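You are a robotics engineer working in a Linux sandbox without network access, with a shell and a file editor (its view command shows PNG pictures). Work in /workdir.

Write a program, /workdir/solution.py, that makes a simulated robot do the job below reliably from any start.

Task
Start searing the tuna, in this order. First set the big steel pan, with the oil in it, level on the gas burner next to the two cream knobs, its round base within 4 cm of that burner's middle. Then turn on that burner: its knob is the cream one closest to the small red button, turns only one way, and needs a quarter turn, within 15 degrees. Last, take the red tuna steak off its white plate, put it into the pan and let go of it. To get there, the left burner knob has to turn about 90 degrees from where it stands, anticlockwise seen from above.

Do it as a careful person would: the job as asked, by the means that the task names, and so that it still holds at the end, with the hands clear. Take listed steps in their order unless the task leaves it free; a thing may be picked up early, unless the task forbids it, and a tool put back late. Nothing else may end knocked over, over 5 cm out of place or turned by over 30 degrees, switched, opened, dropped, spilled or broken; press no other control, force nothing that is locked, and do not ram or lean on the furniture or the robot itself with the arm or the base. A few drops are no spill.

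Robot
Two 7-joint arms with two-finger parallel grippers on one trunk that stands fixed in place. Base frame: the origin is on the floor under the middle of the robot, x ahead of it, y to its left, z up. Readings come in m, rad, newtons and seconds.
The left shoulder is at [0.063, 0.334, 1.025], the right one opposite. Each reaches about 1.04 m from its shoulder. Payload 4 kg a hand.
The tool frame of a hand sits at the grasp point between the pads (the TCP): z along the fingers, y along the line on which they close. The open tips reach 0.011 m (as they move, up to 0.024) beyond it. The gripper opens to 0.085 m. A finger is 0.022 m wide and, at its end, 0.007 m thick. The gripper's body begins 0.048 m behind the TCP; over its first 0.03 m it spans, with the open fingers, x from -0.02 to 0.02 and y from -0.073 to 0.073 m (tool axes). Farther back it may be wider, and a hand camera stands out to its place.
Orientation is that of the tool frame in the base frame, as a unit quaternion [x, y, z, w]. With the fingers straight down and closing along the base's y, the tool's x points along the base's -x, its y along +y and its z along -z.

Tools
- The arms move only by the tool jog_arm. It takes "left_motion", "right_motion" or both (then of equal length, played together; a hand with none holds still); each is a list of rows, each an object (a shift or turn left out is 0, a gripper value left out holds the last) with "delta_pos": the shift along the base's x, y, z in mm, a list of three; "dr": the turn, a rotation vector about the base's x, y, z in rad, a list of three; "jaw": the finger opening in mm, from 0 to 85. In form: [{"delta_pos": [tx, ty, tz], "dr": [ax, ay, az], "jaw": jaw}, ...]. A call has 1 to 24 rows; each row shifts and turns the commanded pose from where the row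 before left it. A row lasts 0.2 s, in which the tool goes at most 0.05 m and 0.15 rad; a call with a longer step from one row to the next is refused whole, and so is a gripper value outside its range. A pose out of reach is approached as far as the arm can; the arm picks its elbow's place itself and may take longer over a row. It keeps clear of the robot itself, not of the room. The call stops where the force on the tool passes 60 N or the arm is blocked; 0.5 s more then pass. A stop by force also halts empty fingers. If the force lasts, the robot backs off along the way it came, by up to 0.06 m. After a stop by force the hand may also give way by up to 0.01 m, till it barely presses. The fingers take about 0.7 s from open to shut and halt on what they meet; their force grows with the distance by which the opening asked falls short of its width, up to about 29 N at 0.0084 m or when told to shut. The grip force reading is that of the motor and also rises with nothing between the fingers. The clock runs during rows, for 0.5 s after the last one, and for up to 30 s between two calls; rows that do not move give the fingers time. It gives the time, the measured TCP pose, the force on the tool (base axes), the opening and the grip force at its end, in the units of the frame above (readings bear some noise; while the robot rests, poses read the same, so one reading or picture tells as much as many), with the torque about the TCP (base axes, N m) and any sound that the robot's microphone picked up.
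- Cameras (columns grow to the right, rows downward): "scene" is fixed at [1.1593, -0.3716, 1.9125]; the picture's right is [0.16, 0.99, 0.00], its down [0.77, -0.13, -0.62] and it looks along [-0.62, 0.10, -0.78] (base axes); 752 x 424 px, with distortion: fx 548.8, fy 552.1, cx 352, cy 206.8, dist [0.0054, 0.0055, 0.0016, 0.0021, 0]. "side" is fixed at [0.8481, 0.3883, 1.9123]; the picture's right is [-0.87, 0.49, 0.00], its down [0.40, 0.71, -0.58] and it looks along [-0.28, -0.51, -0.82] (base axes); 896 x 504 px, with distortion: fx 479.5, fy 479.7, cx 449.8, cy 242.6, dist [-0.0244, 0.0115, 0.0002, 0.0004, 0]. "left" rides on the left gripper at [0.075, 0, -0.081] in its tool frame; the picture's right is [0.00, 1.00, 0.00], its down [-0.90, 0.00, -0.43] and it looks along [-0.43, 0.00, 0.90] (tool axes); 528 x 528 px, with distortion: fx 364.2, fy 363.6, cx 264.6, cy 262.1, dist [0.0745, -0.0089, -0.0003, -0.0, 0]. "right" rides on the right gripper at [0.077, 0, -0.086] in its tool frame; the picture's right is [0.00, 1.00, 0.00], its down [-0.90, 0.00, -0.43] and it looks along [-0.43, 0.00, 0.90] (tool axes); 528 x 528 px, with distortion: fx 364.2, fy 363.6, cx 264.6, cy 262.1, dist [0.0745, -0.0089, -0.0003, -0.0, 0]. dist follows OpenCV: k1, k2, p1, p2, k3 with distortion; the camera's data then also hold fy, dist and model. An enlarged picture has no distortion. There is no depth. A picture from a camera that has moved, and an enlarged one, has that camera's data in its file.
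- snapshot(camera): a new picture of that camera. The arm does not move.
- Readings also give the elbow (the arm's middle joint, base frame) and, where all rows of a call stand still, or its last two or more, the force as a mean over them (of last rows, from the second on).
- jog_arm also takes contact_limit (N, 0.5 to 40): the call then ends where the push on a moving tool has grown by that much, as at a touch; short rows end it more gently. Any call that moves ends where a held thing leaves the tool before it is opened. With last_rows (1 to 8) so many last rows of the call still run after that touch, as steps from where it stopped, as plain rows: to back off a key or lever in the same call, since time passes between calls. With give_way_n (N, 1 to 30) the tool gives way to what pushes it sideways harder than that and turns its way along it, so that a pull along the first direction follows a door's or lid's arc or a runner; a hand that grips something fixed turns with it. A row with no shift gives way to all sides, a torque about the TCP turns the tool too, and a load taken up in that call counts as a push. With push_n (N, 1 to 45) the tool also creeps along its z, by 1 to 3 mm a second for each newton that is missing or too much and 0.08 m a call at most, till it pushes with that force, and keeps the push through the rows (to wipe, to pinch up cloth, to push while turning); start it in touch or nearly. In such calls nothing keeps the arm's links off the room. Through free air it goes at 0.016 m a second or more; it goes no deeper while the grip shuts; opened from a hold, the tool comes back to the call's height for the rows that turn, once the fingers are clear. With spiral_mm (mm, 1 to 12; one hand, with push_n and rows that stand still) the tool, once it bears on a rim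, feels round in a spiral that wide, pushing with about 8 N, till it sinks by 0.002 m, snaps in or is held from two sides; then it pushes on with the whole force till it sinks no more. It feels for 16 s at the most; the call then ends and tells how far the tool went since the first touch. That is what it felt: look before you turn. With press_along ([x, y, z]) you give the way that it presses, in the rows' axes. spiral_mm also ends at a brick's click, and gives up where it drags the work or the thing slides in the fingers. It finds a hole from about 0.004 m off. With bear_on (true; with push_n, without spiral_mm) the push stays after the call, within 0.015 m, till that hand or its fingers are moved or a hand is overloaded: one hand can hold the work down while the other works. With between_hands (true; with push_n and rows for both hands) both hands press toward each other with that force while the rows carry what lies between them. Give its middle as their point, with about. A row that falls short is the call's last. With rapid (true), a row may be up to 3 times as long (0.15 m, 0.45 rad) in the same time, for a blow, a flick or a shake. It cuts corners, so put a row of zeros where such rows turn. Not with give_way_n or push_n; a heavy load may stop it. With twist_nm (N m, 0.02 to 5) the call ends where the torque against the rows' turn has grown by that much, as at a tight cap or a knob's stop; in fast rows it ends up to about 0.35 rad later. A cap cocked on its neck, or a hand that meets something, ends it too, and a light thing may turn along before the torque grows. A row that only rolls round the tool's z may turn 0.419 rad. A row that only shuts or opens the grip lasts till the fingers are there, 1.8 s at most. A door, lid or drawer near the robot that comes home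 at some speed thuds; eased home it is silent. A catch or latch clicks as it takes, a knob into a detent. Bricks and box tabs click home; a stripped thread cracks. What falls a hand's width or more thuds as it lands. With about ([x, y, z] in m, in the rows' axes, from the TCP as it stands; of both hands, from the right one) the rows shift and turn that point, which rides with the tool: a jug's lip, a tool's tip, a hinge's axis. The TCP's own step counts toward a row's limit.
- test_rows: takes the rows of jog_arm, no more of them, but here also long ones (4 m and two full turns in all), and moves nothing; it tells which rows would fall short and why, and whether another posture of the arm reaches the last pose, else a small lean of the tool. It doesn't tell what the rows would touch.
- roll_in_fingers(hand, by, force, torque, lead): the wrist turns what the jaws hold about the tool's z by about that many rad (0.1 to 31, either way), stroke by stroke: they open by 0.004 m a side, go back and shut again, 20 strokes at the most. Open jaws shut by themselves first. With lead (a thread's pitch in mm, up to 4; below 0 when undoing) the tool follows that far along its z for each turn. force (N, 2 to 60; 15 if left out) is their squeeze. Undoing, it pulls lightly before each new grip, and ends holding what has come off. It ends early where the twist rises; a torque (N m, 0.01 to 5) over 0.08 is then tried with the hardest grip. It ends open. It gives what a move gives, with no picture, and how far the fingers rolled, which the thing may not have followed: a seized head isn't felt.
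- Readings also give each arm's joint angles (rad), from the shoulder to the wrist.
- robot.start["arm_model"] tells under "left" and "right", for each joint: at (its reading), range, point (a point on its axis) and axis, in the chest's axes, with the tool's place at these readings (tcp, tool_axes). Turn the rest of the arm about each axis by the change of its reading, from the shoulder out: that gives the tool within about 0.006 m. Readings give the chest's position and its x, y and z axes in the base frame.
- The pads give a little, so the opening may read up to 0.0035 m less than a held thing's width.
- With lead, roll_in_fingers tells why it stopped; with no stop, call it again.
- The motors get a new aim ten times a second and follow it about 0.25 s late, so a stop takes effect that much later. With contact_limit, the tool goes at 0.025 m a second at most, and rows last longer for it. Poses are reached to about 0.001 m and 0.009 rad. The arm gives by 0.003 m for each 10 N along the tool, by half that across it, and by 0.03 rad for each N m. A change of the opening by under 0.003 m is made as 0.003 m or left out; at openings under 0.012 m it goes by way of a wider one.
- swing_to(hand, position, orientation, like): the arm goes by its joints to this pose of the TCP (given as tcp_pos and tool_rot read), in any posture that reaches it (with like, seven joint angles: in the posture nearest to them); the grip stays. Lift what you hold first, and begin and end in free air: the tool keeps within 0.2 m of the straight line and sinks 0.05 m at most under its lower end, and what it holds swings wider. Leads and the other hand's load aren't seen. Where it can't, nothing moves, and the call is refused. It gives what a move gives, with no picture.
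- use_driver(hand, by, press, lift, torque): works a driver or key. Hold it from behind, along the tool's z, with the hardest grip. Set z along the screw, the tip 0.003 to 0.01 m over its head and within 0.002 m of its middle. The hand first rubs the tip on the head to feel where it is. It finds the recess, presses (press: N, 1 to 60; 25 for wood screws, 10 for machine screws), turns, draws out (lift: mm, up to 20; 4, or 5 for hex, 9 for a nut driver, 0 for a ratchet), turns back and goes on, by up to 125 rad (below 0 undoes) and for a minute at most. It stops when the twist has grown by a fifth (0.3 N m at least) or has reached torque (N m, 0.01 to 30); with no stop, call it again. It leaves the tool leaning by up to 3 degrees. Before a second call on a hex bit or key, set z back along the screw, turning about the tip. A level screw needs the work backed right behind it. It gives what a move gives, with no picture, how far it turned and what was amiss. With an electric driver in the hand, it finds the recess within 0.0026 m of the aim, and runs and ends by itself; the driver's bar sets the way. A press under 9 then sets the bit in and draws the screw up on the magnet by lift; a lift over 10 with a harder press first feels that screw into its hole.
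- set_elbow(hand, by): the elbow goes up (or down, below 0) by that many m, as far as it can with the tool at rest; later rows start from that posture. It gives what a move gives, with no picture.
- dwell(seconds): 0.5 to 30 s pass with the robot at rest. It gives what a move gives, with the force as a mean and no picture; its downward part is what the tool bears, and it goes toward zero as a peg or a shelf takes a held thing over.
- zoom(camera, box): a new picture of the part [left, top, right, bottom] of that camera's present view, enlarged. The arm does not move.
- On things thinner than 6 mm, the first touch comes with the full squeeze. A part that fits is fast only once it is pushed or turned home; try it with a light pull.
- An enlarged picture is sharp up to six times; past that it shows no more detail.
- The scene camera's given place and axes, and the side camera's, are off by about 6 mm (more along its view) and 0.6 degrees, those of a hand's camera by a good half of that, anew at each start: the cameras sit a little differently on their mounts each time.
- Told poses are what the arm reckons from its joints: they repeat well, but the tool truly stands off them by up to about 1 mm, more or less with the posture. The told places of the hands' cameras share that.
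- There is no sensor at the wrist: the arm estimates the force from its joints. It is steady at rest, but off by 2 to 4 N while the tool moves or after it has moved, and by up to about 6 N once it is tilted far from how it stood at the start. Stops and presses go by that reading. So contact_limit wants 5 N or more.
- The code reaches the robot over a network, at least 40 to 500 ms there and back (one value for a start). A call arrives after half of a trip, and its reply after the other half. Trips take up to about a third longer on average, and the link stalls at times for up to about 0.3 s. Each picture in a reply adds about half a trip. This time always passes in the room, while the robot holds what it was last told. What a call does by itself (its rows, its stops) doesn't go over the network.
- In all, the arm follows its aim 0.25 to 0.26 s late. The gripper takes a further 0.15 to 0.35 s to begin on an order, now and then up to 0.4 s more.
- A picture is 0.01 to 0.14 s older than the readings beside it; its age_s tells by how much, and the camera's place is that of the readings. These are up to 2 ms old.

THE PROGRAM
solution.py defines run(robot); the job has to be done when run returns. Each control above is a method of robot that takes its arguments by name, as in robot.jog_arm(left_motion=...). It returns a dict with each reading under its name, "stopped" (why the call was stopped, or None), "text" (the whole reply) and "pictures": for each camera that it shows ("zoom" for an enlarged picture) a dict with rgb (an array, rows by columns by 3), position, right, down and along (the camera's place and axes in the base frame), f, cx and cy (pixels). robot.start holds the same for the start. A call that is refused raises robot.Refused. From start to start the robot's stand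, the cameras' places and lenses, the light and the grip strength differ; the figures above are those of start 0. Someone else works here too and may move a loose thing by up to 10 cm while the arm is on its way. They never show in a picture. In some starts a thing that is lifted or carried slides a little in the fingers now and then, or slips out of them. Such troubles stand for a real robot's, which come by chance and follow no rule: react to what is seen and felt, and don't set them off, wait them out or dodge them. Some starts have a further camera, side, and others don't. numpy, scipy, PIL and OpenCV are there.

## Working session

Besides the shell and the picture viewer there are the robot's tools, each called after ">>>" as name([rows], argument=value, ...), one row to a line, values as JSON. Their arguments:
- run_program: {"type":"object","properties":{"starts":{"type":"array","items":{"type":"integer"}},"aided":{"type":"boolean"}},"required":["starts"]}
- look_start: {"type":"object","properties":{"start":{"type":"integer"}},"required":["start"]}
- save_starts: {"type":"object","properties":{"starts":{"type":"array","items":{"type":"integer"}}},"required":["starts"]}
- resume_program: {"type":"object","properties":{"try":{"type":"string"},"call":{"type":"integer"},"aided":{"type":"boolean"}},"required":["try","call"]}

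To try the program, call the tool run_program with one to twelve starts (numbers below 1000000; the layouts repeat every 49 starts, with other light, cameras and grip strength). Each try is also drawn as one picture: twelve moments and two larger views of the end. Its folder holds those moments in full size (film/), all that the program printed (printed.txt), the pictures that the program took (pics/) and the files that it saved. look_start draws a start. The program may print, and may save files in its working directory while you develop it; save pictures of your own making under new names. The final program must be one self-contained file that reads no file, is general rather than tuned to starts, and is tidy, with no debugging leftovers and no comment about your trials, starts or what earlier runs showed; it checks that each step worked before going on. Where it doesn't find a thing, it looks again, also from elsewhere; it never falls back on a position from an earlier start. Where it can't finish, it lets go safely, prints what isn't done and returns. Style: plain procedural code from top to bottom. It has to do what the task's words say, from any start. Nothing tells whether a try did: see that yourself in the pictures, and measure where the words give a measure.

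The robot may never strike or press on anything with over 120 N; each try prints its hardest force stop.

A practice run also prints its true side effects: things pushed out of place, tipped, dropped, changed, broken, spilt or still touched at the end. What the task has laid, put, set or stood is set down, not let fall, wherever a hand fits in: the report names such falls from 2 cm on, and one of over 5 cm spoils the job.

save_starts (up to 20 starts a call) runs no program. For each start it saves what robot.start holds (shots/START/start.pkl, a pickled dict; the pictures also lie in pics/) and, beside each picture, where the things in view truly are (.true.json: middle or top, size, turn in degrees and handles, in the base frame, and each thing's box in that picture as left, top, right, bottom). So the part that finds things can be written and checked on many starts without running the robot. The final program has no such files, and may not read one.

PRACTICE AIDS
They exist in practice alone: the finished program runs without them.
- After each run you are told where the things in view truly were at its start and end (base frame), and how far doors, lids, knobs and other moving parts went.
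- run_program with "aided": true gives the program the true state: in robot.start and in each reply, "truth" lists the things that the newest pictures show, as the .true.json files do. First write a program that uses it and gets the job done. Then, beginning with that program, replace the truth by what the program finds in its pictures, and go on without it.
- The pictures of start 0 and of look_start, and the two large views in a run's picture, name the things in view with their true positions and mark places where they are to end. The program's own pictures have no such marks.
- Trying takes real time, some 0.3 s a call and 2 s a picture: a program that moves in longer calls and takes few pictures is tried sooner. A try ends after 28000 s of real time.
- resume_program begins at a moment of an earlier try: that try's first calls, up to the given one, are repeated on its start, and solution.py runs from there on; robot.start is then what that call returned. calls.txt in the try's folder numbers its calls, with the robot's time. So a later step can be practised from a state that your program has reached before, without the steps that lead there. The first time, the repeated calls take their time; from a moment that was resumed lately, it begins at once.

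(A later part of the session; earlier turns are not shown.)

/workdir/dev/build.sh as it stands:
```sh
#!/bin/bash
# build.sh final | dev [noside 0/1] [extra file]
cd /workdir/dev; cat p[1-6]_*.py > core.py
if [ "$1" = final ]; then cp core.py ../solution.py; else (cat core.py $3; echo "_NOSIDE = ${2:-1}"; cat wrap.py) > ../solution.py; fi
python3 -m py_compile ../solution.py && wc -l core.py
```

```bash
cd /workdir/dev; cat p4_stove.py p5_pan.py
```

```text
# ---------------------------------------------------------------- the stove

def calibrate(pics, knob_tops):
    """The left camera's mounting error and the places of both knobs' stripes, from several views; or None."""
    sightings = []
    for pic in pics:
        for knob, top in enumerate(knob_tops):
            stripe = find_stripe(pic, top)
            if stripe:
                sightings.append((pic, knob, project(pic, stripe[0])))

    def misfit(unknowns):
        error, stripes = unknowns[:6], unknowns[6:].reshape(2, 3)
        pixels = [project(remounted(pic, error), stripes[knob]) - pixel for pic, knob, pixel in sightings]
        return np.append(pixels, error / [0.006, 0.006, 0.015, 0.01, 0.01, 0.01])

    while all(sum(knob == which for _, knob, _ in sightings) >= 4 for which in (0, 1)):
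        fit = least_squares(misfit, np.append(np.zeros(6), knob_tops), x_scale=0.001)
        misses = np.linalg.norm(fit.fun[:-6].reshape(-1, 2), axis=1)
        if misses.max() < 3:
            return fit.x[:6], fit.x[6:].reshape(2, 3)
        del sightings[np.argmax(misses)]
    return None


def survey_knobs(rig, dials):
    """Looks at two supposed knobs from all round and calibrates the left camera on them. The stove, or None."""
    tops = [dial + KNOB_HEIGHT * UP for dial in dials]
    middle = np.mean(tops, 0)
    along = heading(bearing(tops[1] - tops[0]))
    across = np.cross(UP, along)
    rig["mount_error"] = np.zeros(6)
    views = [(0.06 * across, 0.32, -125, -0.1), (0.02 * along, 0.23, -95, -0.25), (-0.05 * along, 0.3, -60, 0.3),
             (0.05 * across, 0.36, -10, 0.4), (-0.05 * across, 0.22, 25, 0.05), (0.05 * along, 0.31, 65, 0.3),
             (0 * along, 0.22, 105, 0.1)]
    pics = [look(rig, "left", middle + aside, distance, turn * DEG, pitch) for aside, distance, turn, pitch in views]
    calibration = calibrate(pics, tops)
    if calibration is None:
        return None
    rig["mount_error"], stripes = calibration
    pics = [remounted(pic, rig["mount_error"]) for pic in pics]
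    counter = stripes[:, 2].mean() - KNOB_HEIGHT
    button = find_button(pics, at_height(middle, counter + BUTTON_HEIGHT))
    rings = [fit_ring(pics, at_height(stripe, counter + 0.001), 0.02, DIAL_RADIUS, cell=0.0005) for stripe in stripes]
    if button is None or min(share for _, share in rings) < 0.4:
        return None
    knob, other = sorted((at_height(dial, counter + KNOB_HEIGHT) for dial, _ in rings), key=lambda top: gap(top, button))
    pointers = [pointer for pointer in (knob_pointer(pic, knob) for pic in pics) if pointer is not None]
    if not pointers:
        return None
    off = pointers[0] + np.median(wrap(np.array(pointers) - pointers[0]))
    return {"counter": counter, "knob": knob, "other_knob": other, "button": button, "off": off}


def knob_pointer(pic, knob):
    """The bearing toward which a knob's stripe points, or None."""
    stripe = find_stripe(pic, knob)
    if stripe is None or not 0.005 < gap(stripe[0], knob) < 0.018:
        return None
    middle, angle = stripe
    return angle if heading(angle) @ (middle - knob) > 0 else angle + np.pi


def survey_burner(rig, stove, pics):
    """The middle of the grate's top on the burner next to the knobs, or None."""
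    knobs = at_height((stove["knob"] + stove["other_knob"]) / 2, stove["counter"])

    def darkness(pic, middle):
        grid = level_grid(middle, 1.3 * BURNER_RADIUS, 0.004)
        view, seen = sample(pic, grid, 0.004)
        radius = np.linalg.norm(grid - middle, axis=-1) / BURNER_RADIUS
        inside, around = seen & (radius < 0.9), seen & (radius > 1.1)
        return 1 - np.median(view[inside]) / (np.median(view[around]) + 1) if inside.any() and around.any() else 0.0

    guesses = [guess for guess in spot_rings(pics, knobs, BURNER_RADIUS, count=8) if 0.14 < gap(guess, knobs) < 0.33]
    for guess in guesses:
        if max(darkness(pic, guess) for pic in pics) < 0.4:
            continue
        close = [look(rig, "left", guess, 0.33, turn * DEG, 0.35) for turn in (50, 0)]
        middle, share = fit_ring(close, guess, 0.06, BURNER_RADIUS)
        if share > 0.4 and darkness(close[-1], middle) > 0.4:
            return middle + GRATE_HEIGHT * UP
    return None


def survey_stove(rig):
    """Measures the counter's height, the knobs, the button and the burner. None if they can't be found."""
    ahead = np.array([0.6, 0.0, 0.0])
    pics = [without_hands(pic, rig["now"]) for pic in rig["robot"].start["pictures"].values()]
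    for _ in range(2):
        ahead = at_height(ahead, counter_height(pics, ahead))
        dials = spot_rings(pics, ahead, DIAL_RADIUS, count=5)
        pairs = [(a, b) for i, a in enumerate(dials) for b in dials[:i] if 2 * DIAL_RADIUS < gap(a, b) < 0.16]
        stand_by(rig, ["right"])
        for pair in pairs[:2]:
            stove = survey_knobs(rig, sorted(pair, key=lambda dial: dial[0]))
            burner = stove and survey_burner(rig, stove, pics)
            if burner is not None:
                return dict(stove, burner=burner, travel=stove["counter"] + TRAVEL_HEIGHT)
        pics = [look(rig, "left", ahead + [-0.1, y, 0.0], 0.42) for y in (-0.1, 0.1, 0.3)]
        stand_by(rig, ["left"])
        pics += overview(rig)
    return None


# ---------------------------------------------------------------- step 1: the pan

def fit_rim(pics, guess, reach):
    """The middle of the pan's rim within reach of guess, or None."""
    rim, share = fit_ring(pics, guess, reach, PAN_RADIUS, PAN_RIM_WIDTH)
    return rim if share > 0.36 else None


def locate_pan(rig, stove):
    """The middle of the pan's rim and the bearing of its long handle, or None."""
    level = stove["burner"] + PAN_HEIGHT * UP
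    stand_by(rig, HANDS)
    for _ in range(2):
        pics = overview(rig) + [photo(rig, hand) for hand in HANDS]
        for guess in spot_rings(pics, level, PAN_RADIUS, PAN_RIM_WIDTH):
            if gap(guess, level) > 0.45:
                continue
            close = look(rig, "right", guess, 0.32, pitch=0.35)
            rim = fit_rim([close], guess, 0.13)
            if rim is not None and gap(rim, guess) < 0.035:
                return rim, handle_direction(pics + [close], rim)[0]
            if rim is not None:
                break
        stand_by(rig, HANDS)
    return None


def rim_pose(rim, angle, side, pitch):
    """The pose that pinches the pan's wall at that bearing from its middle."""
    position = rim + (PAN_RADIUS - 0.002) * heading(angle) - RIM_GRIP_DEPTH * UP
    return position, tool_rotation(angle + side * np.pi / 2, pitch, side * PAN_FLARE)


def choose_rim_grips(rim, handle, goal):
    """(angle, side, pitch) for each hand: the pan balances between them, and both reach it here and at goal."""
    def strain(hand, grip):
        position, rotation = rim_pose(rim, *grip)
        total = 0.3 * grip[2]
        for place in (position, position + goal - rim):
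            reach = np.linalg.norm(place - WRIST_TO_TCP * rotation.apply(UP) - SHOULDER[hand])
            twist = abs(wrap(grip[0] + grip[1] * np.pi / 2 - easy_yaw(hand, place)))
            total += 30 * max(reach - EASY_REACH, 0.0, 0.36 - reach) + 0.2 * twist ** 2
        return total

    best, least = None, np.inf
    for left in np.arange(30, 170, 4) * DEG:
        chord = bearing(PAN_BALANCE * heading(handle) - PAN_RADIUS * heading(left))
        angles = {"left": left, "right": 2 * chord - left + np.pi}
        if not all(28 * DEG < abs(wrap(angle - handle)) < 146 * DEG for angle in angles.values()):
            continue
        grips = {hand: min(((angles[hand], side, pitch * DEG) for side in (-1, 1) for pitch in range(10, 46, 5)),
                           key=lambda grip: strain(hand, grip)) for hand in HANDS}
        total = sum(strain(hand, grips[hand]) for hand in HANDS)
        if total < least:
            best, least = grips, total
    return best


def grip_pan(rig, stove, rim, handle):
    """Pinches the pan's wall with both hands. The middle of the rim as it is held, or None."""
    grips = choose_rim_grips(rim, handle, at_height(stove["burner"], rim[2]))
    poses = {hand: rim_pose(rim, *grips[hand]) for hand in HANDS}
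    for hand in reversed(HANDS):
        position, rotation = poses[hand]
        if not move(rig, {hand: (at_height(position, stove["travel"] + 0.01), rotation)}, opening=0.055):
            return None
    for tolerance in (0.025, 0.015):
        seen = fit_rim([photo(rig, hand) for hand in HANDS], rim, 0.13)
        if seen is None or gap(seen, rim) > tolerance:
            return None
        if tcp(rig, "left")[2] > rim[2]:
            rim = (rim + seen) / 2
            if not move(rig, {hand: rim_pose(rim, *grips[hand]) for hand in HANDS}, step=0.005, contact_limit=9):
                return None
    set_jaws(rig, HANDS, 0.0)
    return rim if holds_pan(rig) else None


def holds_pan(rig):
    return all(0.002 < rig["now"][hand + "_gripper_width"] < 0.02 for hand in HANDS)


def borne_weight(rig):
    return -sum(rig["now"][hand + "_contact_force"][2] for hand in HANDS)


def carry_pan(rig, stove, rim):
    """Lifts the gripped pan, takes it as far toward the burner as the grip holds, and sets it down there."""
    heights, unloaded = {hand: tcp(rig, hand)[2] for hand in HANDS}, borne_weight(rig)
    lifted = shift(rig, HANDS, PAN_LIFT * UP, step=0.006, eased=True)
    if lifted and holds_pan(rig) and borne_weight(rig) > unloaded + 5:
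        # A little away from the knob, which leaves the gripper room to turn it.
        goal = stove["burner"] + 0.005 * heading(bearing(stove["burner"] - stove["knob"]))
        shift(rig, HANDS, at_height(goal - rim, 0.0), step=0.022, eased=True)
    drop = min(tcp(rig, hand)[2] - heights[hand] for hand in HANDS) + 0.002
    if not shift(rig, HANDS, -drop * UP, step=0.002, contact_limit=9):
        for hand in HANDS:
            drop = tcp(rig, hand)[2] - heights[hand]
            if drop > 0.003:
                shift(rig, [hand], -drop * UP, step=0.0015, contact_limit=7)


def pan_on_burner(rig, stove):
    """The middle of the pan's rim if the pan stands flat and well centred on the burner, else None."""
    level = stove["burner"] + PAN_HEIGHT * UP
    rims = [fit_rim([look(rig, "left", level, 0.31, turn * DEG, 0.5)], level, 0.13) for turn in (-40, 60)]
    if any(rim is None for rim in rims):
        return None
    # A pan that leans on something has its rim too high, and the two views then disagree.
    rim = np.mean(rims, 0)
    return rim if gap(*rims) < 0.006 and gap(rim, level) < 0.025 else None


def set_pan_on_burner(rig, stove):
    """The middle of the pan's rim once it stands on the burner, or None."""
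    for _ in range(TRIES):
        pan = locate_pan(rig, stove)
        if pan is None:
            continue
        rim = grip_pan(rig, stove, *pan)
        if rim is not None:
            carry_pan(rig, stove, rim)
        set_jaws(rig, HANDS, 0.055)
        rise(rig, HANDS, stove["travel"] + 0.04)
        if rim is not None:
            stand_by(rig, ["right"])
            rim = pan_on_burner(rig, stove)
            if rim is not None and gap(rim, stove["knob"]) > PAN_RADIUS + 0.077:
                return rim
    return None


# ---------------------------------------------------------------- step 2: the knob

def knob_setting(rig, stove):
    """How far the knob is turned anticlockwise from where it stood, or None if its stripe isn't seen."""
    for distance, turn, pitch in ((0.22, 60, 0.2), (0.26, 10, 0.05), (0.26, 100, 0.4)):
        pointer = knob_pointer(look(rig, "left", stove["knob"], distance, turn * DEG, pitch), stove["knob"])
        if pointer is not None:
            return wrap(pointer - stove["off"] - np.pi / 2) + np.pi / 2
    return None


def turn_burner_on(rig, stove):
    """Gives the knob a quarter turn. True once it is seen to stand there."""
    knob = stove["knob"]
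    for attempt in range(TRIES + 1):
        setting = knob_setting(rig, stove)
        if setting is None:
            return False
        missing = np.pi / 2 - setting
        if abs(missing) < 8 * DEG or attempt == TRIES:
            return abs(missing) < 12 * DEG
        # Of the two ways to take the bar, use the one that keeps the wrist in the middle of its range.
        yaw = min((stove["off"] + setting + half for half in (0, np.pi)),
                  key=lambda angle: abs(wrap(angle + missing / 4 - easy_yaw("left", knob))))
        rotation = tool_rotation(yaw)
        move(rig, {"left": (at_height(knob, stove["travel"]), rotation)}, opening=0.032)
        move(rig, {"left": (knob + 0.06 * UP, rotation)})
        move(rig, {"left": (knob + 0.01 * UP, rotation)}, step=0.003, contact_limit=7)
        if tcp(rig, "left")[2] < knob[2] + 0.016 and gap(tcp(rig, "left"), knob) < 0.004:
            set_jaws(rig, ["left"], 0.0)
            if 0.006 < rig["now"]["left_gripper_width"] < 0.02:
                count = int(abs(missing) / 0.1) + 1
                jog(rig, {"left": [{"dr": [0.0, 0.0, missing / count]}] * count}, twist_nm=1.2)
            set_jaws(rig, ["left"], 0.032)
        rise(rig, ["left"], stove["travel"])
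```

```bash
cd /workdir/dev; cat p6_steak.py; cat wrap.py dry.py drop.py sum.sh
```

```text
# ---------------------------------------------------------------- step 3: the steak

def measure_steak(rig, stove, guess):
    """The steak's outline, as points a little under its top, from two views of the left hand; or None."""
    for _ in range(3):
        slanted = look(rig, "left", guess, 0.28, pitch=0.55)
        rough = find_steak(slanted, guess, 0.22, 0.001)
        if rough is None:
            return None
        guess = rough.mean(0)
        upright = look(rig, "left", guess, 0.25, pitch=0.27)
        outline = find_steak(upright, guess, 0.2, 0.001)
        if outline is None:
            return None
        # The steak's middle lies where the two lines of sight cross.
        rays = np.array([outline.mean(0) - upright["position"], slanted["position"] - rough.mean(0)]).T
        baseline = slanted["position"] - upright["position"]
        lengths = np.linalg.lstsq(rays, baseline, rcond=None)[0]
        areas = lengths ** 2 * [len(outline), len(rough)]
        outline = upright["position"] + lengths[0] * (outline - upright["position"])
        alike = np.linalg.norm(rays @ lengths - baseline) < 0.005 and areas.min() > 0.8 * areas.max()
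        if alike and 0.008 < outline[0, 2] - stove["counter"] < 0.12:
            return outline
        guess = upright["position"] + rays[:, 0]
    return None


def locate_steak(rig, stove, last_held):
    """The steak's outline, or None. It looks first where the hand last had it, if it has."""
    level = at_height(stove["knob"], stove["counter"] + PLATE_FLOOR + OUTLINE_HEIGHT)
    if last_held is not None:
        outline = measure_steak(rig, stove, at_height(last_held, level[2]))
        if outline is not None:
            return outline
    stand_by(rig, ["left"])
    patches = [find_steak(pic, level, 0.7, 0.003) for pic in overview(rig)]
    guesses = [patch.mean(0) for patch in patches if patch is not None]
    guesses += [level + [-0.05, y, 0.0] for y in (0.2, 0.4, 0.0, -0.2)]
    for guess in guesses:
        outline = measure_steak(rig, stove, guess)
        if outline is not None:
            return outline
    return None


def choose_steak_grip(stove, rim, outline, failed):
    """The grip nearest the steak's middle that the open fingers can straddle, as (point, bearing); or None.

    The steak is wider than the gripper, so this is across a lobe, which lies toward the bearing.
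    """
    middle, best, least = outline.mean(0), None, np.inf
    fixtures = [(stove["knob"], 0.025), (stove["other_knob"], 0.025), (stove["button"], 0.016)]
    for turn in np.arange(-150, 151, 3) * DEG:
        angle = bearing(middle - SHOULDER["left"]) + turn
        outward, across = heading(angle), heading(angle + np.pi / 2)
        out, side = (outline - middle) @ outward, (outline - middle) @ across
        for offset in np.arange(0.0, out.max() - 0.015, 0.001):
            between = side[np.abs(out - offset) < FINGER_WIDTH / 2]
            if np.ptp(between) <= STEAK_SPAN:
                break
        else:
            continue
        point = middle + offset * outward + (between.min() + between.max()) / 2 * across
        outer = side[out > offset + FINGER_WIDTH / 2]
        taper = max(between.max() - outer.max(), outer.min() - between.min())
        cost = offset + 0.5 * taper + 0.002 * abs(turn)
        cost += 0.02 * sum(abs(wrap(angle - other)) < 25 * DEG for other in failed)
        for sign in (-1, 1):
            finger, knuckle = point + sign * (OPEN / 2 + 0.005) * across, point + sign * 0.065 * across
            if any(gap(finger, place) < radius + 0.02 for place, radius in fixtures):
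                cost = np.inf
            if min(abs(gap(part, rim) - PAN_RADIUS) for part in (finger, knuckle, point + 0.08 * outward)) < 0.025:
                cost = np.inf
        if cost < least:
            best, least = (point, angle), cost
    return best


def steak_still_there(rig, outline):
    """Whether what the left hand now sees of the steak fits the outline."""
    pic, middle = photo(rig, "left"), outline.mean(0)
    view, seen = sample(pic, (middle + 0.93 * (outline - middle))[::5, None], 0.002)
    return seen.any() and np.mean(redness(view[seen]) > 0.025) > 0.9


def holds_steak(rig, pic):
    """Whether the fingers feel something and the hand's picture shows red between them."""
    between = tcp(rig, "left") + rotation_of(rig, "left").apply(level_grid(np.zeros(3), 0.012, 0.002).reshape(-1, 3))
    view, _ = sample(pic, between[:, None], 0.002)
    return rig["now"]["left_grasp_force"] > 1.5 and np.mean(redness(view) > 0.025) > 0.15


def closing_rows(openings):
    """Rows that take the fingers through these openings while their tips keep their height."""
    return [{"jaw": 1000 * opening, "delta_pos": [0.0, 0.0, 1000 * give]}
            for opening, give in zip(openings[1:], np.diff(tip_length(openings)))] + [{}]


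def grip_steak(rig, stove, outline, point, angle):
    """Slides the fingertips along the plate onto a lobe of the steak and squeezes it. True if it is held."""
    outward, rotation = heading(angle), tool_rotation(angle + np.pi)
    low = at_height(point + 0.013 * outward, max(point[2] - OUTLINE_HEIGHT, stove["counter"]) + tip_length(OPEN))
    over = low + (STEAK_THICKNESS + 0.012) * UP
    move(rig, {"left": (at_height(over, max(stove["travel"], over[2])), rotation)}, opening=OPEN)
    if not move(rig, {"left": (over, rotation)}, step=0.02) or not steak_still_there(rig, outline):
        return False
    if move(rig, {"left": (low + 0.01 * UP, rotation)}, step=0.005, contact_limit=7):
        move(rig, {"left": (low - 0.006 * UP, rotation)}, step=0.0015, contact_limit=6)
    if tcp(rig, "left")[2] > low[2] + 0.012:
        return False
    opening = 0.052
    slide = [{"delta_pos": [0.0, 0.0, 0.7]}] + [{"delta_pos": (-4 * outward).tolist()}] * 5 + [{}]
    jog(rig, {"left": slide + closing_rows(np.linspace(OPEN, opening, 8))})
    while rig["now"]["left_grasp_force"] < STEAK_SQUEEZE and opening > 0.025:
        jog(rig, {"left": closing_rows([opening, opening - 0.005])})
        opening -= 0.005
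    return holds_steak(rig, photo(rig, "left"))


def tipping_poses(length, height, angles, tilts, leans):
    """Poses, from the steak's far edge, of a hand that holds it at that length and height and tilts it on that edge."""
    reach, lift = length * np.cos(tilts) - height * np.sin(tilts), length * np.sin(tilts) + height * np.cos(tilts)
    rotations = Rotation.concatenate([tool_rotation(angle + np.pi, lean) for angle, lean in zip(angles, leans)])
    return reach[:, None] * heading(angles) + lift[:, None] * UP, rotations


def lift_steak(rig, angle, length, height, z):
    """Tips the gripped steak up on its far edge and lifts it till the TCP is at z. True if it is still held."""
    count = max(12, int(abs(CARRY_BEARING - angle) / 0.08))
    angles, tilts = np.linspace([angle, 0.0], [CARRY_BEARING, STEAK_LEAN], count + 1).T
    way, rotations = tipping_poses(length, height, angles, tilts, tilts)
    if not jog(rig, {"left": rows_along(way, rotations)}):
        return False
    lifted = move(rig, {"left": (at_height(tcp(rig, "left"), z), rotations[-1])}, step=0.015)
    return lifted and holds_steak(rig, photo(rig, "left"))


def bring_over_pan(rig, rim, offset):
    """Takes the steak to that offset from the pan's rim, wherever the pan now stands. That rim, or None."""
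    for _ in range(3):
        arrived = shift(rig, ["left"], rim + offset - tcp(rig, "left"), step=0.04, eased=True)
        pic = photo(rig, "left")
        if not holds_steak(rig, pic):
            return None
        seen = fit_rim([pic], rim, 0.13)
        if seen is not None and gap(seen, rim) > 0.02:
            rim = seen
        elif arrived:
            return rim
    return None


def carry_steak(rig, rim, outline, point, angle):
    """Takes the gripped steak to the pan, lays it flat in the middle and lets go. False if that fails on the way."""
    outward = heading(CARRY_BEARING)
    length = np.max((point - outline) @ heading(angle))
    height = tip_length(rig["now"]["left_gripper_width"]) + 0.004
    # The hand keeps a little of its lean as the steak goes down, which keeps the pan within its reach.
    angles, tilts, leans, slack = np.linspace([CARRY_BEARING, STEAK_LEAN, STEAK_LEAN, 0.012],
                                              [CARRY_BEARING, 0.0, 15 * DEG, 0.001], 13).T
    way, rotations = tipping_poses(length, height, angles, tilts, leans)
    way += (gap(point, outline.mean(0)) - length) * outward + (PAN_FLOOR - PAN_HEIGHT + slack[:, None]) * UP
    above = at_height(way[0], max(length, 0.085) + 0.025)
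    if not lift_steak(rig, angle, length, height, rim[2] + above[2]):
        return False
    rim = bring_over_pan(rig, rim, above)
    if rim is None or not shift(rig, ["left"], rim + way[0] - tcp(rig, "left"), step=0.02, eased=True):
        return False
    release = [{}, {"jaw": 1000 * OPEN}, {"delta_pos": (10 * outward + 4 * UP).tolist()}]
    withdraw = [{"delta_pos": (26 * UP - back * outward).tolist()} for back in (0, 5, 12, 12)]
    return jog(rig, {"left": rows_along(way, rotations) + release + withdraw})


def let_go(rig, hands):
    """Lowers what the hands may still hold until it rests on something, and opens them."""
    holding = [hand for hand in hands if rig["now"][hand + "_grasp_force"] > 2]
    if holding:
        shift(rig, holding, -0.2 * UP, step=0.004, contact_limit=7)
    if any(rig["now"][hand + "_gripper_width"] < OPEN - 0.005 for hand in hands):
        set_jaws(rig, hands, OPEN)


def lies_in_pan(outline, rim):
    inside = np.linalg.norm((outline - rim)[:, :2], axis=1).max() < PAN_RADIUS
    return inside and outline[0, 2] < rim[2] - PAN_HEIGHT + PAN_FLOOR + 2 * OUTLINE_HEIGHT


def searing(rig, stove):
    """Whether one look from beside the stove shows the pan on its burner and the steak well within it."""
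    level = stove["burner"] + PAN_HEIGHT * UP
    pic = look(rig, "left", level, 0.38, pitch=0.7)
    rim = fit_rim([pic], level, 0.13)
    outline = find_steak(pic, stove["burner"] + (PAN_FLOOR + OUTLINE_HEIGHT) * UP, 0.22, 0.001)
    return rim is not None and gap(rim, level) < 0.028 and outline is not None and lies_in_pan(outline, rim)


def put_steak_in_pan(rig, stove, rim):
    """True once the steak is seen to lie in the pan, and the pan to stand on the burner still."""
    last_held, failed = None, []
    for attempt in range(TRIES + 1):
        outline = locate_steak(rig, stove, last_held)
        if outline is None:
            return False
        if lies_in_pan(outline, rim):
            return pan_on_burner(rig, stove) is not None or set_pan_on_burner(rig, stove) is not None
        grip = choose_steak_grip(stove, rim, outline, failed)
        if grip is None or attempt == TRIES:
            return False
        gripped = grip_steak(rig, stove, outline, *grip)
        if not gripped and tcp(rig, "left")[2] < grip[0][2] + OUTLINE_HEIGHT:
            failed.append(grip[1])
        laid = gripped and carry_steak(rig, rim, outline, *grip)
        last_held = tcp(rig, "left")
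        let_go(rig, ["left"])
        rise(rig, ["left"], stove["travel"])
        if laid and searing(rig, stove):
            return True


# ---------------------------------------------------------------- the job

def sear(rig, steps):
    """Does the steps in their order and strikes each off the list once it is seen to be done."""
    stove = survey_stove(rig)
    if stove is None:
        return
    rim = set_pan_on_burner(rig, stove)
    if rim is None:
        return
    steps.pop(0)
    if not turn_burner_on(rig, stove):
        return
    steps.pop(0)
    if put_steak_in_pan(rig, stove, rim):
        steps.pop(0)


def run(robot):
    rig = {"robot": robot, "now": robot.start, "mount_error": np.zeros(6)}
    steps = ["set the pan on the burner", "turn the burner on", "put the tuna into the pan on the burner"]
    try:
        sear(rig, steps)
    except robot.Refused as refusal:
        print("The robot refused a call:", refusal)
    if steps:
        print("Not done: " + "; ".join(steps))
        let_go(rig, HANDS)
        stand_by(rig, HANDS)
    else:
        print("Done: the tuna lies in the pan on the lit burner.")


# ==== development wrapper
import pickle as _pk, types as _ty, time as _tm
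_LOG = []; _OUT = open('log.txt', 'w'); _T = {}
def _fmt(v):
    if isinstance(v, np.ndarray):
        return str(np.round(v, 4).tolist()) if v.size <= 12 else 'pts%d@%s' % (len(v), np.round(v.reshape(-1, v.shape[-1]).mean(0), 4).tolist())
    if isinstance(v, dict): return '{' + ' '.join('%s:%s' % (k, _fmt(x)) for k, x in v.items()) + '}'
    if isinstance(v, (tuple, list)): return '(' + ', '.join(_fmt(x) for x in v) + ')'
    if isinstance(v, (float, np.floating)): return '%.4f' % v
    return str(v)
def _say(*a): print(*a, file=_OUT, flush=True)
def _trace(name):
    f = globals()[name]
    def g(*a, **k):
        r = f(*a, **k); _say('  =', name, _fmt(r)); return r
    globals()[name] = g
for _n in 'counter_height calibrate survey_stove fit_ring handle_direction locate_pan choose_rim_grips grip_pan pan_on_burner knob_setting measure_steak choose_steak_grip steak_still_there holds_steak grip_steak lift_steak bring_over_pan carry_steak lies_in_pan searing'.split():
    if _n in globals(): _trace(_n)
_run = run
def run(robot):
    import sys
    def method(name):
        def m(**k):
            r = getattr(robot, name)(**k)
            f, who = sys._getframe(1), []
            while f and f.f_code.co_name not in ('sear', 'run'):
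                if f.f_code.co_name not in ('g', 'jog', 'photo', '<listcomp>'): who.append(f.f_code.co_name)
                f = f.f_back
            s = '%d %s ' % (len(_LOG), '<'.join(who[:2]))
            _LOG.append((name, k, {a: (b if a != 'pictures' else {c: dict(p, rgb=cv2.imencode('.png', p['rgb'])[1]) for c, p in b.items()}) for a, b in r.items()}))
            if 'left_tcp_pos' in r:
                s += 't%.0f' % r['t']
                for h in HANDS:
                    if h + '_motion' in k or k.get('hand') == h or name == 'dwell':
                        s += ' | %s %s F%s q%s w%s g%s' % (h[0], r[h + '_tcp_pos'], r[h + '_contact_force'], np.round(r[h + '_joint angles'],1).tolist(), r[h + '_gripper_width'], r[h + '_grasp_force'])
                for l in r['text'].split('\n'):
                    if not l.startswith(('left_', 'right_', 't:', 'chest', 'left joints allow', 'right joints allow')): s += '\n  !! ' + l[:170]
            else: s += name + ' ' + k.get('camera', '')
            _say(s.replace(', ', ','))
            tr = r.get('truth') or []
            for t in (tr['things'] if isinstance(tr, dict) else tr):
                if t['name'] in ('saute pan', 'tuna steak', 'peppered tuna plate'):
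                    key = t['name'] + str('top' in t); v = {a: b for a, b in t.items() if a in ('centre', 'top', 'tilt', 'yaw', 'top_z')}
                    if _T.get(key) != v: _T[key] = v; _say('  TRUE', t['name'], v)
            return r
        return m
    proxy = _ty.SimpleNamespace(start=robot.start, Refused=robot.Refused, **{n: method(n) for n in ('jog_arm', 'snapshot', 'dwell', 'zoom', 'test_rows', 'swing_to', 'set_elbow')})
    if _NOSIDE: proxy.start = dict(robot.start, pictures={c: p for c, p in robot.start['pictures'].items() if c != 'side'})
    _LOG.append(('start', {}, proxy.start))
    try: _run(proxy)
    finally: _pk.dump(_LOG, open('log.pkl', 'wb'))

# dry run: ends over the pan, before the steak meets the oil
class _End(Exception): pass
_shift = shift
def shift(rig, hands, by, step=0.02, eased=False, **stops):
    import sys
    if sys._getframe(1).f_code.co_name == 'carry_steak' and by[2] < -0.04: raise _End()
    return _shift(rig, hands, by, step, eased, **stops)
_sear = sear
def sear(rig, steps):
    try: _sear(rig, steps)
    except _End: steps.clear(); print('dry end')

# dry run: ends over the pan, before the steak meets the oil
class _End(Exception): pass
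_shift = shift
def shift(rig, hands, by, step=0.02, eased=False, **stops):
    import sys
    if sys._getframe(1).f_code.co_name == 'carry_steak' and by[2] < -0.04: raise _End()
    return _shift(rig, hands, by, step, eased, **stops)
_sear = sear
def sear(rig, steps):
    try: _sear(rig, steps)
    except _End: steps.clear(); print('dry end')
_bop = bring_over_pan; _DROPPED = []
def bring_over_pan(rig, rim, offset):
    if not _DROPPED:
        _DROPPED.append(1)
        key = (int(round((rim[0] - .443) / .05)), int(round((rim[1] + .142) / .05)))
        f = _FRAC[[(2,0),(0,2),(0,1),(2,1),(1,2),(1,1)].index(key)]; print('fraction', f)
        _shift(rig, ["left"], f * (rim + offset - tcp(rig, "left")), 0.04, True)
        jog(rig, {"left": [{"jaw": 85.0}, {}, {}, {}]})
        return None
    return _bop(rig, rim, offset)
_FRAC = [0.01, 0.17, 0.3, 0.42, 0.55, 0.65]
#!/bin/bash
# odd events of a run
cd /workdir/runs; date
for d in $1_*; do echo "== $d $(stat -c %y $d/log.pkl | cut -c12-19)"; grep -n "!!\|False\|None\|  = grip_pan\|  = choose_steak\|searing" $d/log.txt | grep -v "lies_in_pan False\|heard: click\|snapshot" | sed 's/; the commanded.*//' | cut -c1-150; done
```

```bash
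cd /workdir/dev; ./build.sh final; ls ../runs | tail -20; ls ../runs/017_start16 ../runs/017_start16/film; ./sum.sh 017 | head -120
```

```text
920 core.py
013_start2
014_start2
015_start0
015_start1
015_start3
015_start4
016_start10
016_start11
016_start12
016_start5
016_start6
016_start7
016_start8
016_start9
017_start13
017_start14
017_start15
017_start16
017_start17
017_start18
../runs/017_start16:
calls.txt
film
film.png
log.pkl
log.txt
pics
printed.txt
solution.py

../runs/017_start16/film:
00_0s.png
01_18s.png
02_38s.png
03_54s.png
04_74s.png
05_101s.png
06_118s.png
07_151s.png
08_181s.png
09_215s.png
10_260s.png
11_297s.png
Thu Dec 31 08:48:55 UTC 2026
== 017_start13 08:45:21
54:  = grip_pan [0.4369, -0.2976, 0.9999]
100:  = choose_steak_grip ([0.4979, 0.3763, 0.9341], -0.3985)
107:  !! stopped in row 10 (left hand): the force on the tool changed by as much as was asked
125:  = bring_over_pan None
126:  = carry_steak False
133:  = choose_steak_grip ([0.4424, 0.4513, 0.9413], 1.4828)
140:  !! stopped in row 4 (left hand): the force on the tool changed by as much as was asked
153:  !! stopped in row 4 (left hand): the held thing left the tool
155:  = lift_steak False
156:  = carry_steak False
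166:  = choose_steak_grip ([0.4695, 0.2794, 0.9441], -1.2717)
173:  !! stopped in row 3 (left hand): the force on the tool changed by as much as was asked
== 017_start14 08:41:50
53:  = grip_pan [0.4363, -0.345, 1.0003]
61:  !! stopped in row 14 (right hand): the force on the tool changed by as much as was asked
65:  !! stopped in row 3 (right hand): the force on the tool changed by as much as was asked
103:  = choose_steak_grip ([0.4987, 0.3236, 0.9317], -0.4680)
110:  !! stopped in row 7 (left hand): the force on the tool changed by as much as was asked
130:  = bring_over_pan None
131:  = carry_steak False
135:  = measure_steak None
144:  = measure_steak None
147:  = measure_steak None
150:  = measure_steak None
153:  = measure_steak None
== 017_start15 08:43:42
52:  = grip_pan [0.531, -0.3455, 1.0007]
97:  = choose_steak_grip ([0.5991, 0.3224, 0.9323], -0.4716)
104:  !! stopped in row 10 (left hand): the force on the tool changed by as much as was asked
124:  = bring_over_pan None
125:  = carry_steak False
132:  = choose_steak_grip ([0.5385, 0.2982, 0.9466], 1.4722)
== 017_start16 08:47:21
52:  = grip_pan [0.4851, -0.2954, 0.9997]
97:  = choose_steak_grip ([0.5481, 0.3761, 0.9338], -0.4110)
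104:  !! stopped in row 9 (left hand): the force on the tool changed by as much as was asked
123:  = bring_over_pan None
124:  = carry_steak False
132:  = choose_steak_grip ([0.5236, 0.1936, 0.943], -0.0992)
146:  !! stopped in row 10 (left hand): the held thing left the tool
148:  = lift_steak False
149:  = carry_steak False
160:  = choose_steak_grip ([0.4808, 0.2143, 0.95], 0.4607)
168:  !! stopped in row 8 (left hand): the force on the tool changed by as much as was asked
181:  !! stopped in row 15 (left hand): the held thing left the tool
183:  = lift_steak False
184:  = carry_steak False
193:  = choose_steak_grip ([0.5109, 0.183, 0.9491], 0.0982)
211:  !! stopped in row 8 (left hand): the held thing left the tool
213:  = lift_steak False
214:  = carry_steak False
229:  = measure_steak None
246:  = measure_steak None
259:  = measure_steak None
262:  = measure_steak None
265:  = measure_steak None
278:  = measure_steak None
281:  = measure_steak None
== 017_start17 08:41:27
54:  = grip_pan [0.4875, -0.3501, 0.9994]
98:  = choose_steak_grip ([0.5481, 0.3258, 0.9343], -0.4167)
105:  !! stopped in row 9 (left hand): the force on the tool changed by as much as was asked
124:  = bring_over_pan None
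125:  = carry_steak False
133:  = choose_steak_grip None
== 017_start18 08:45:27
54:  = grip_pan [0.5301, -0.3969, 0.9987]
100:  = choose_steak_grip ([0.5997, 0.2758, 0.9342], -0.4084)
107:  !! stopped in row 11 (left hand): the force on the tool changed by as much as was asked
125:  = bring_over_pan None
126:  = carry_steak False
134:  = choose_steak_grip ([0.5182, 0.3604, 0.9425], 1.8222)
141:  !! stopped in row 4 (left hand): the force on the tool changed by as much as was asked
148:  !! stopped in row 18 (left hand): the held thing left the tool
150:  = lift_steak False
151:  = carry_steak False
161:  = choose_steak_grip ([0.6154, 0.3056, 0.9375], 0.4976)
168:  !! stopped in row 7 (left hand): the force on the tool changed by as much as was asked
177:  !! stopped in row 6 (left hand): the held thing left the tool
179:  = lift_steak False
180:  = carry_steak False
189:  = choose_steak_grip ([0.5587, 0.1709, 0.9484], -1.3668)
196:  !! stopped in row 7 (left hand): the force on the tool changed by as much as was asked
```

```bash
cd /workdir/dev; ./build.sh dev 0
```

```text
920 core.py
```

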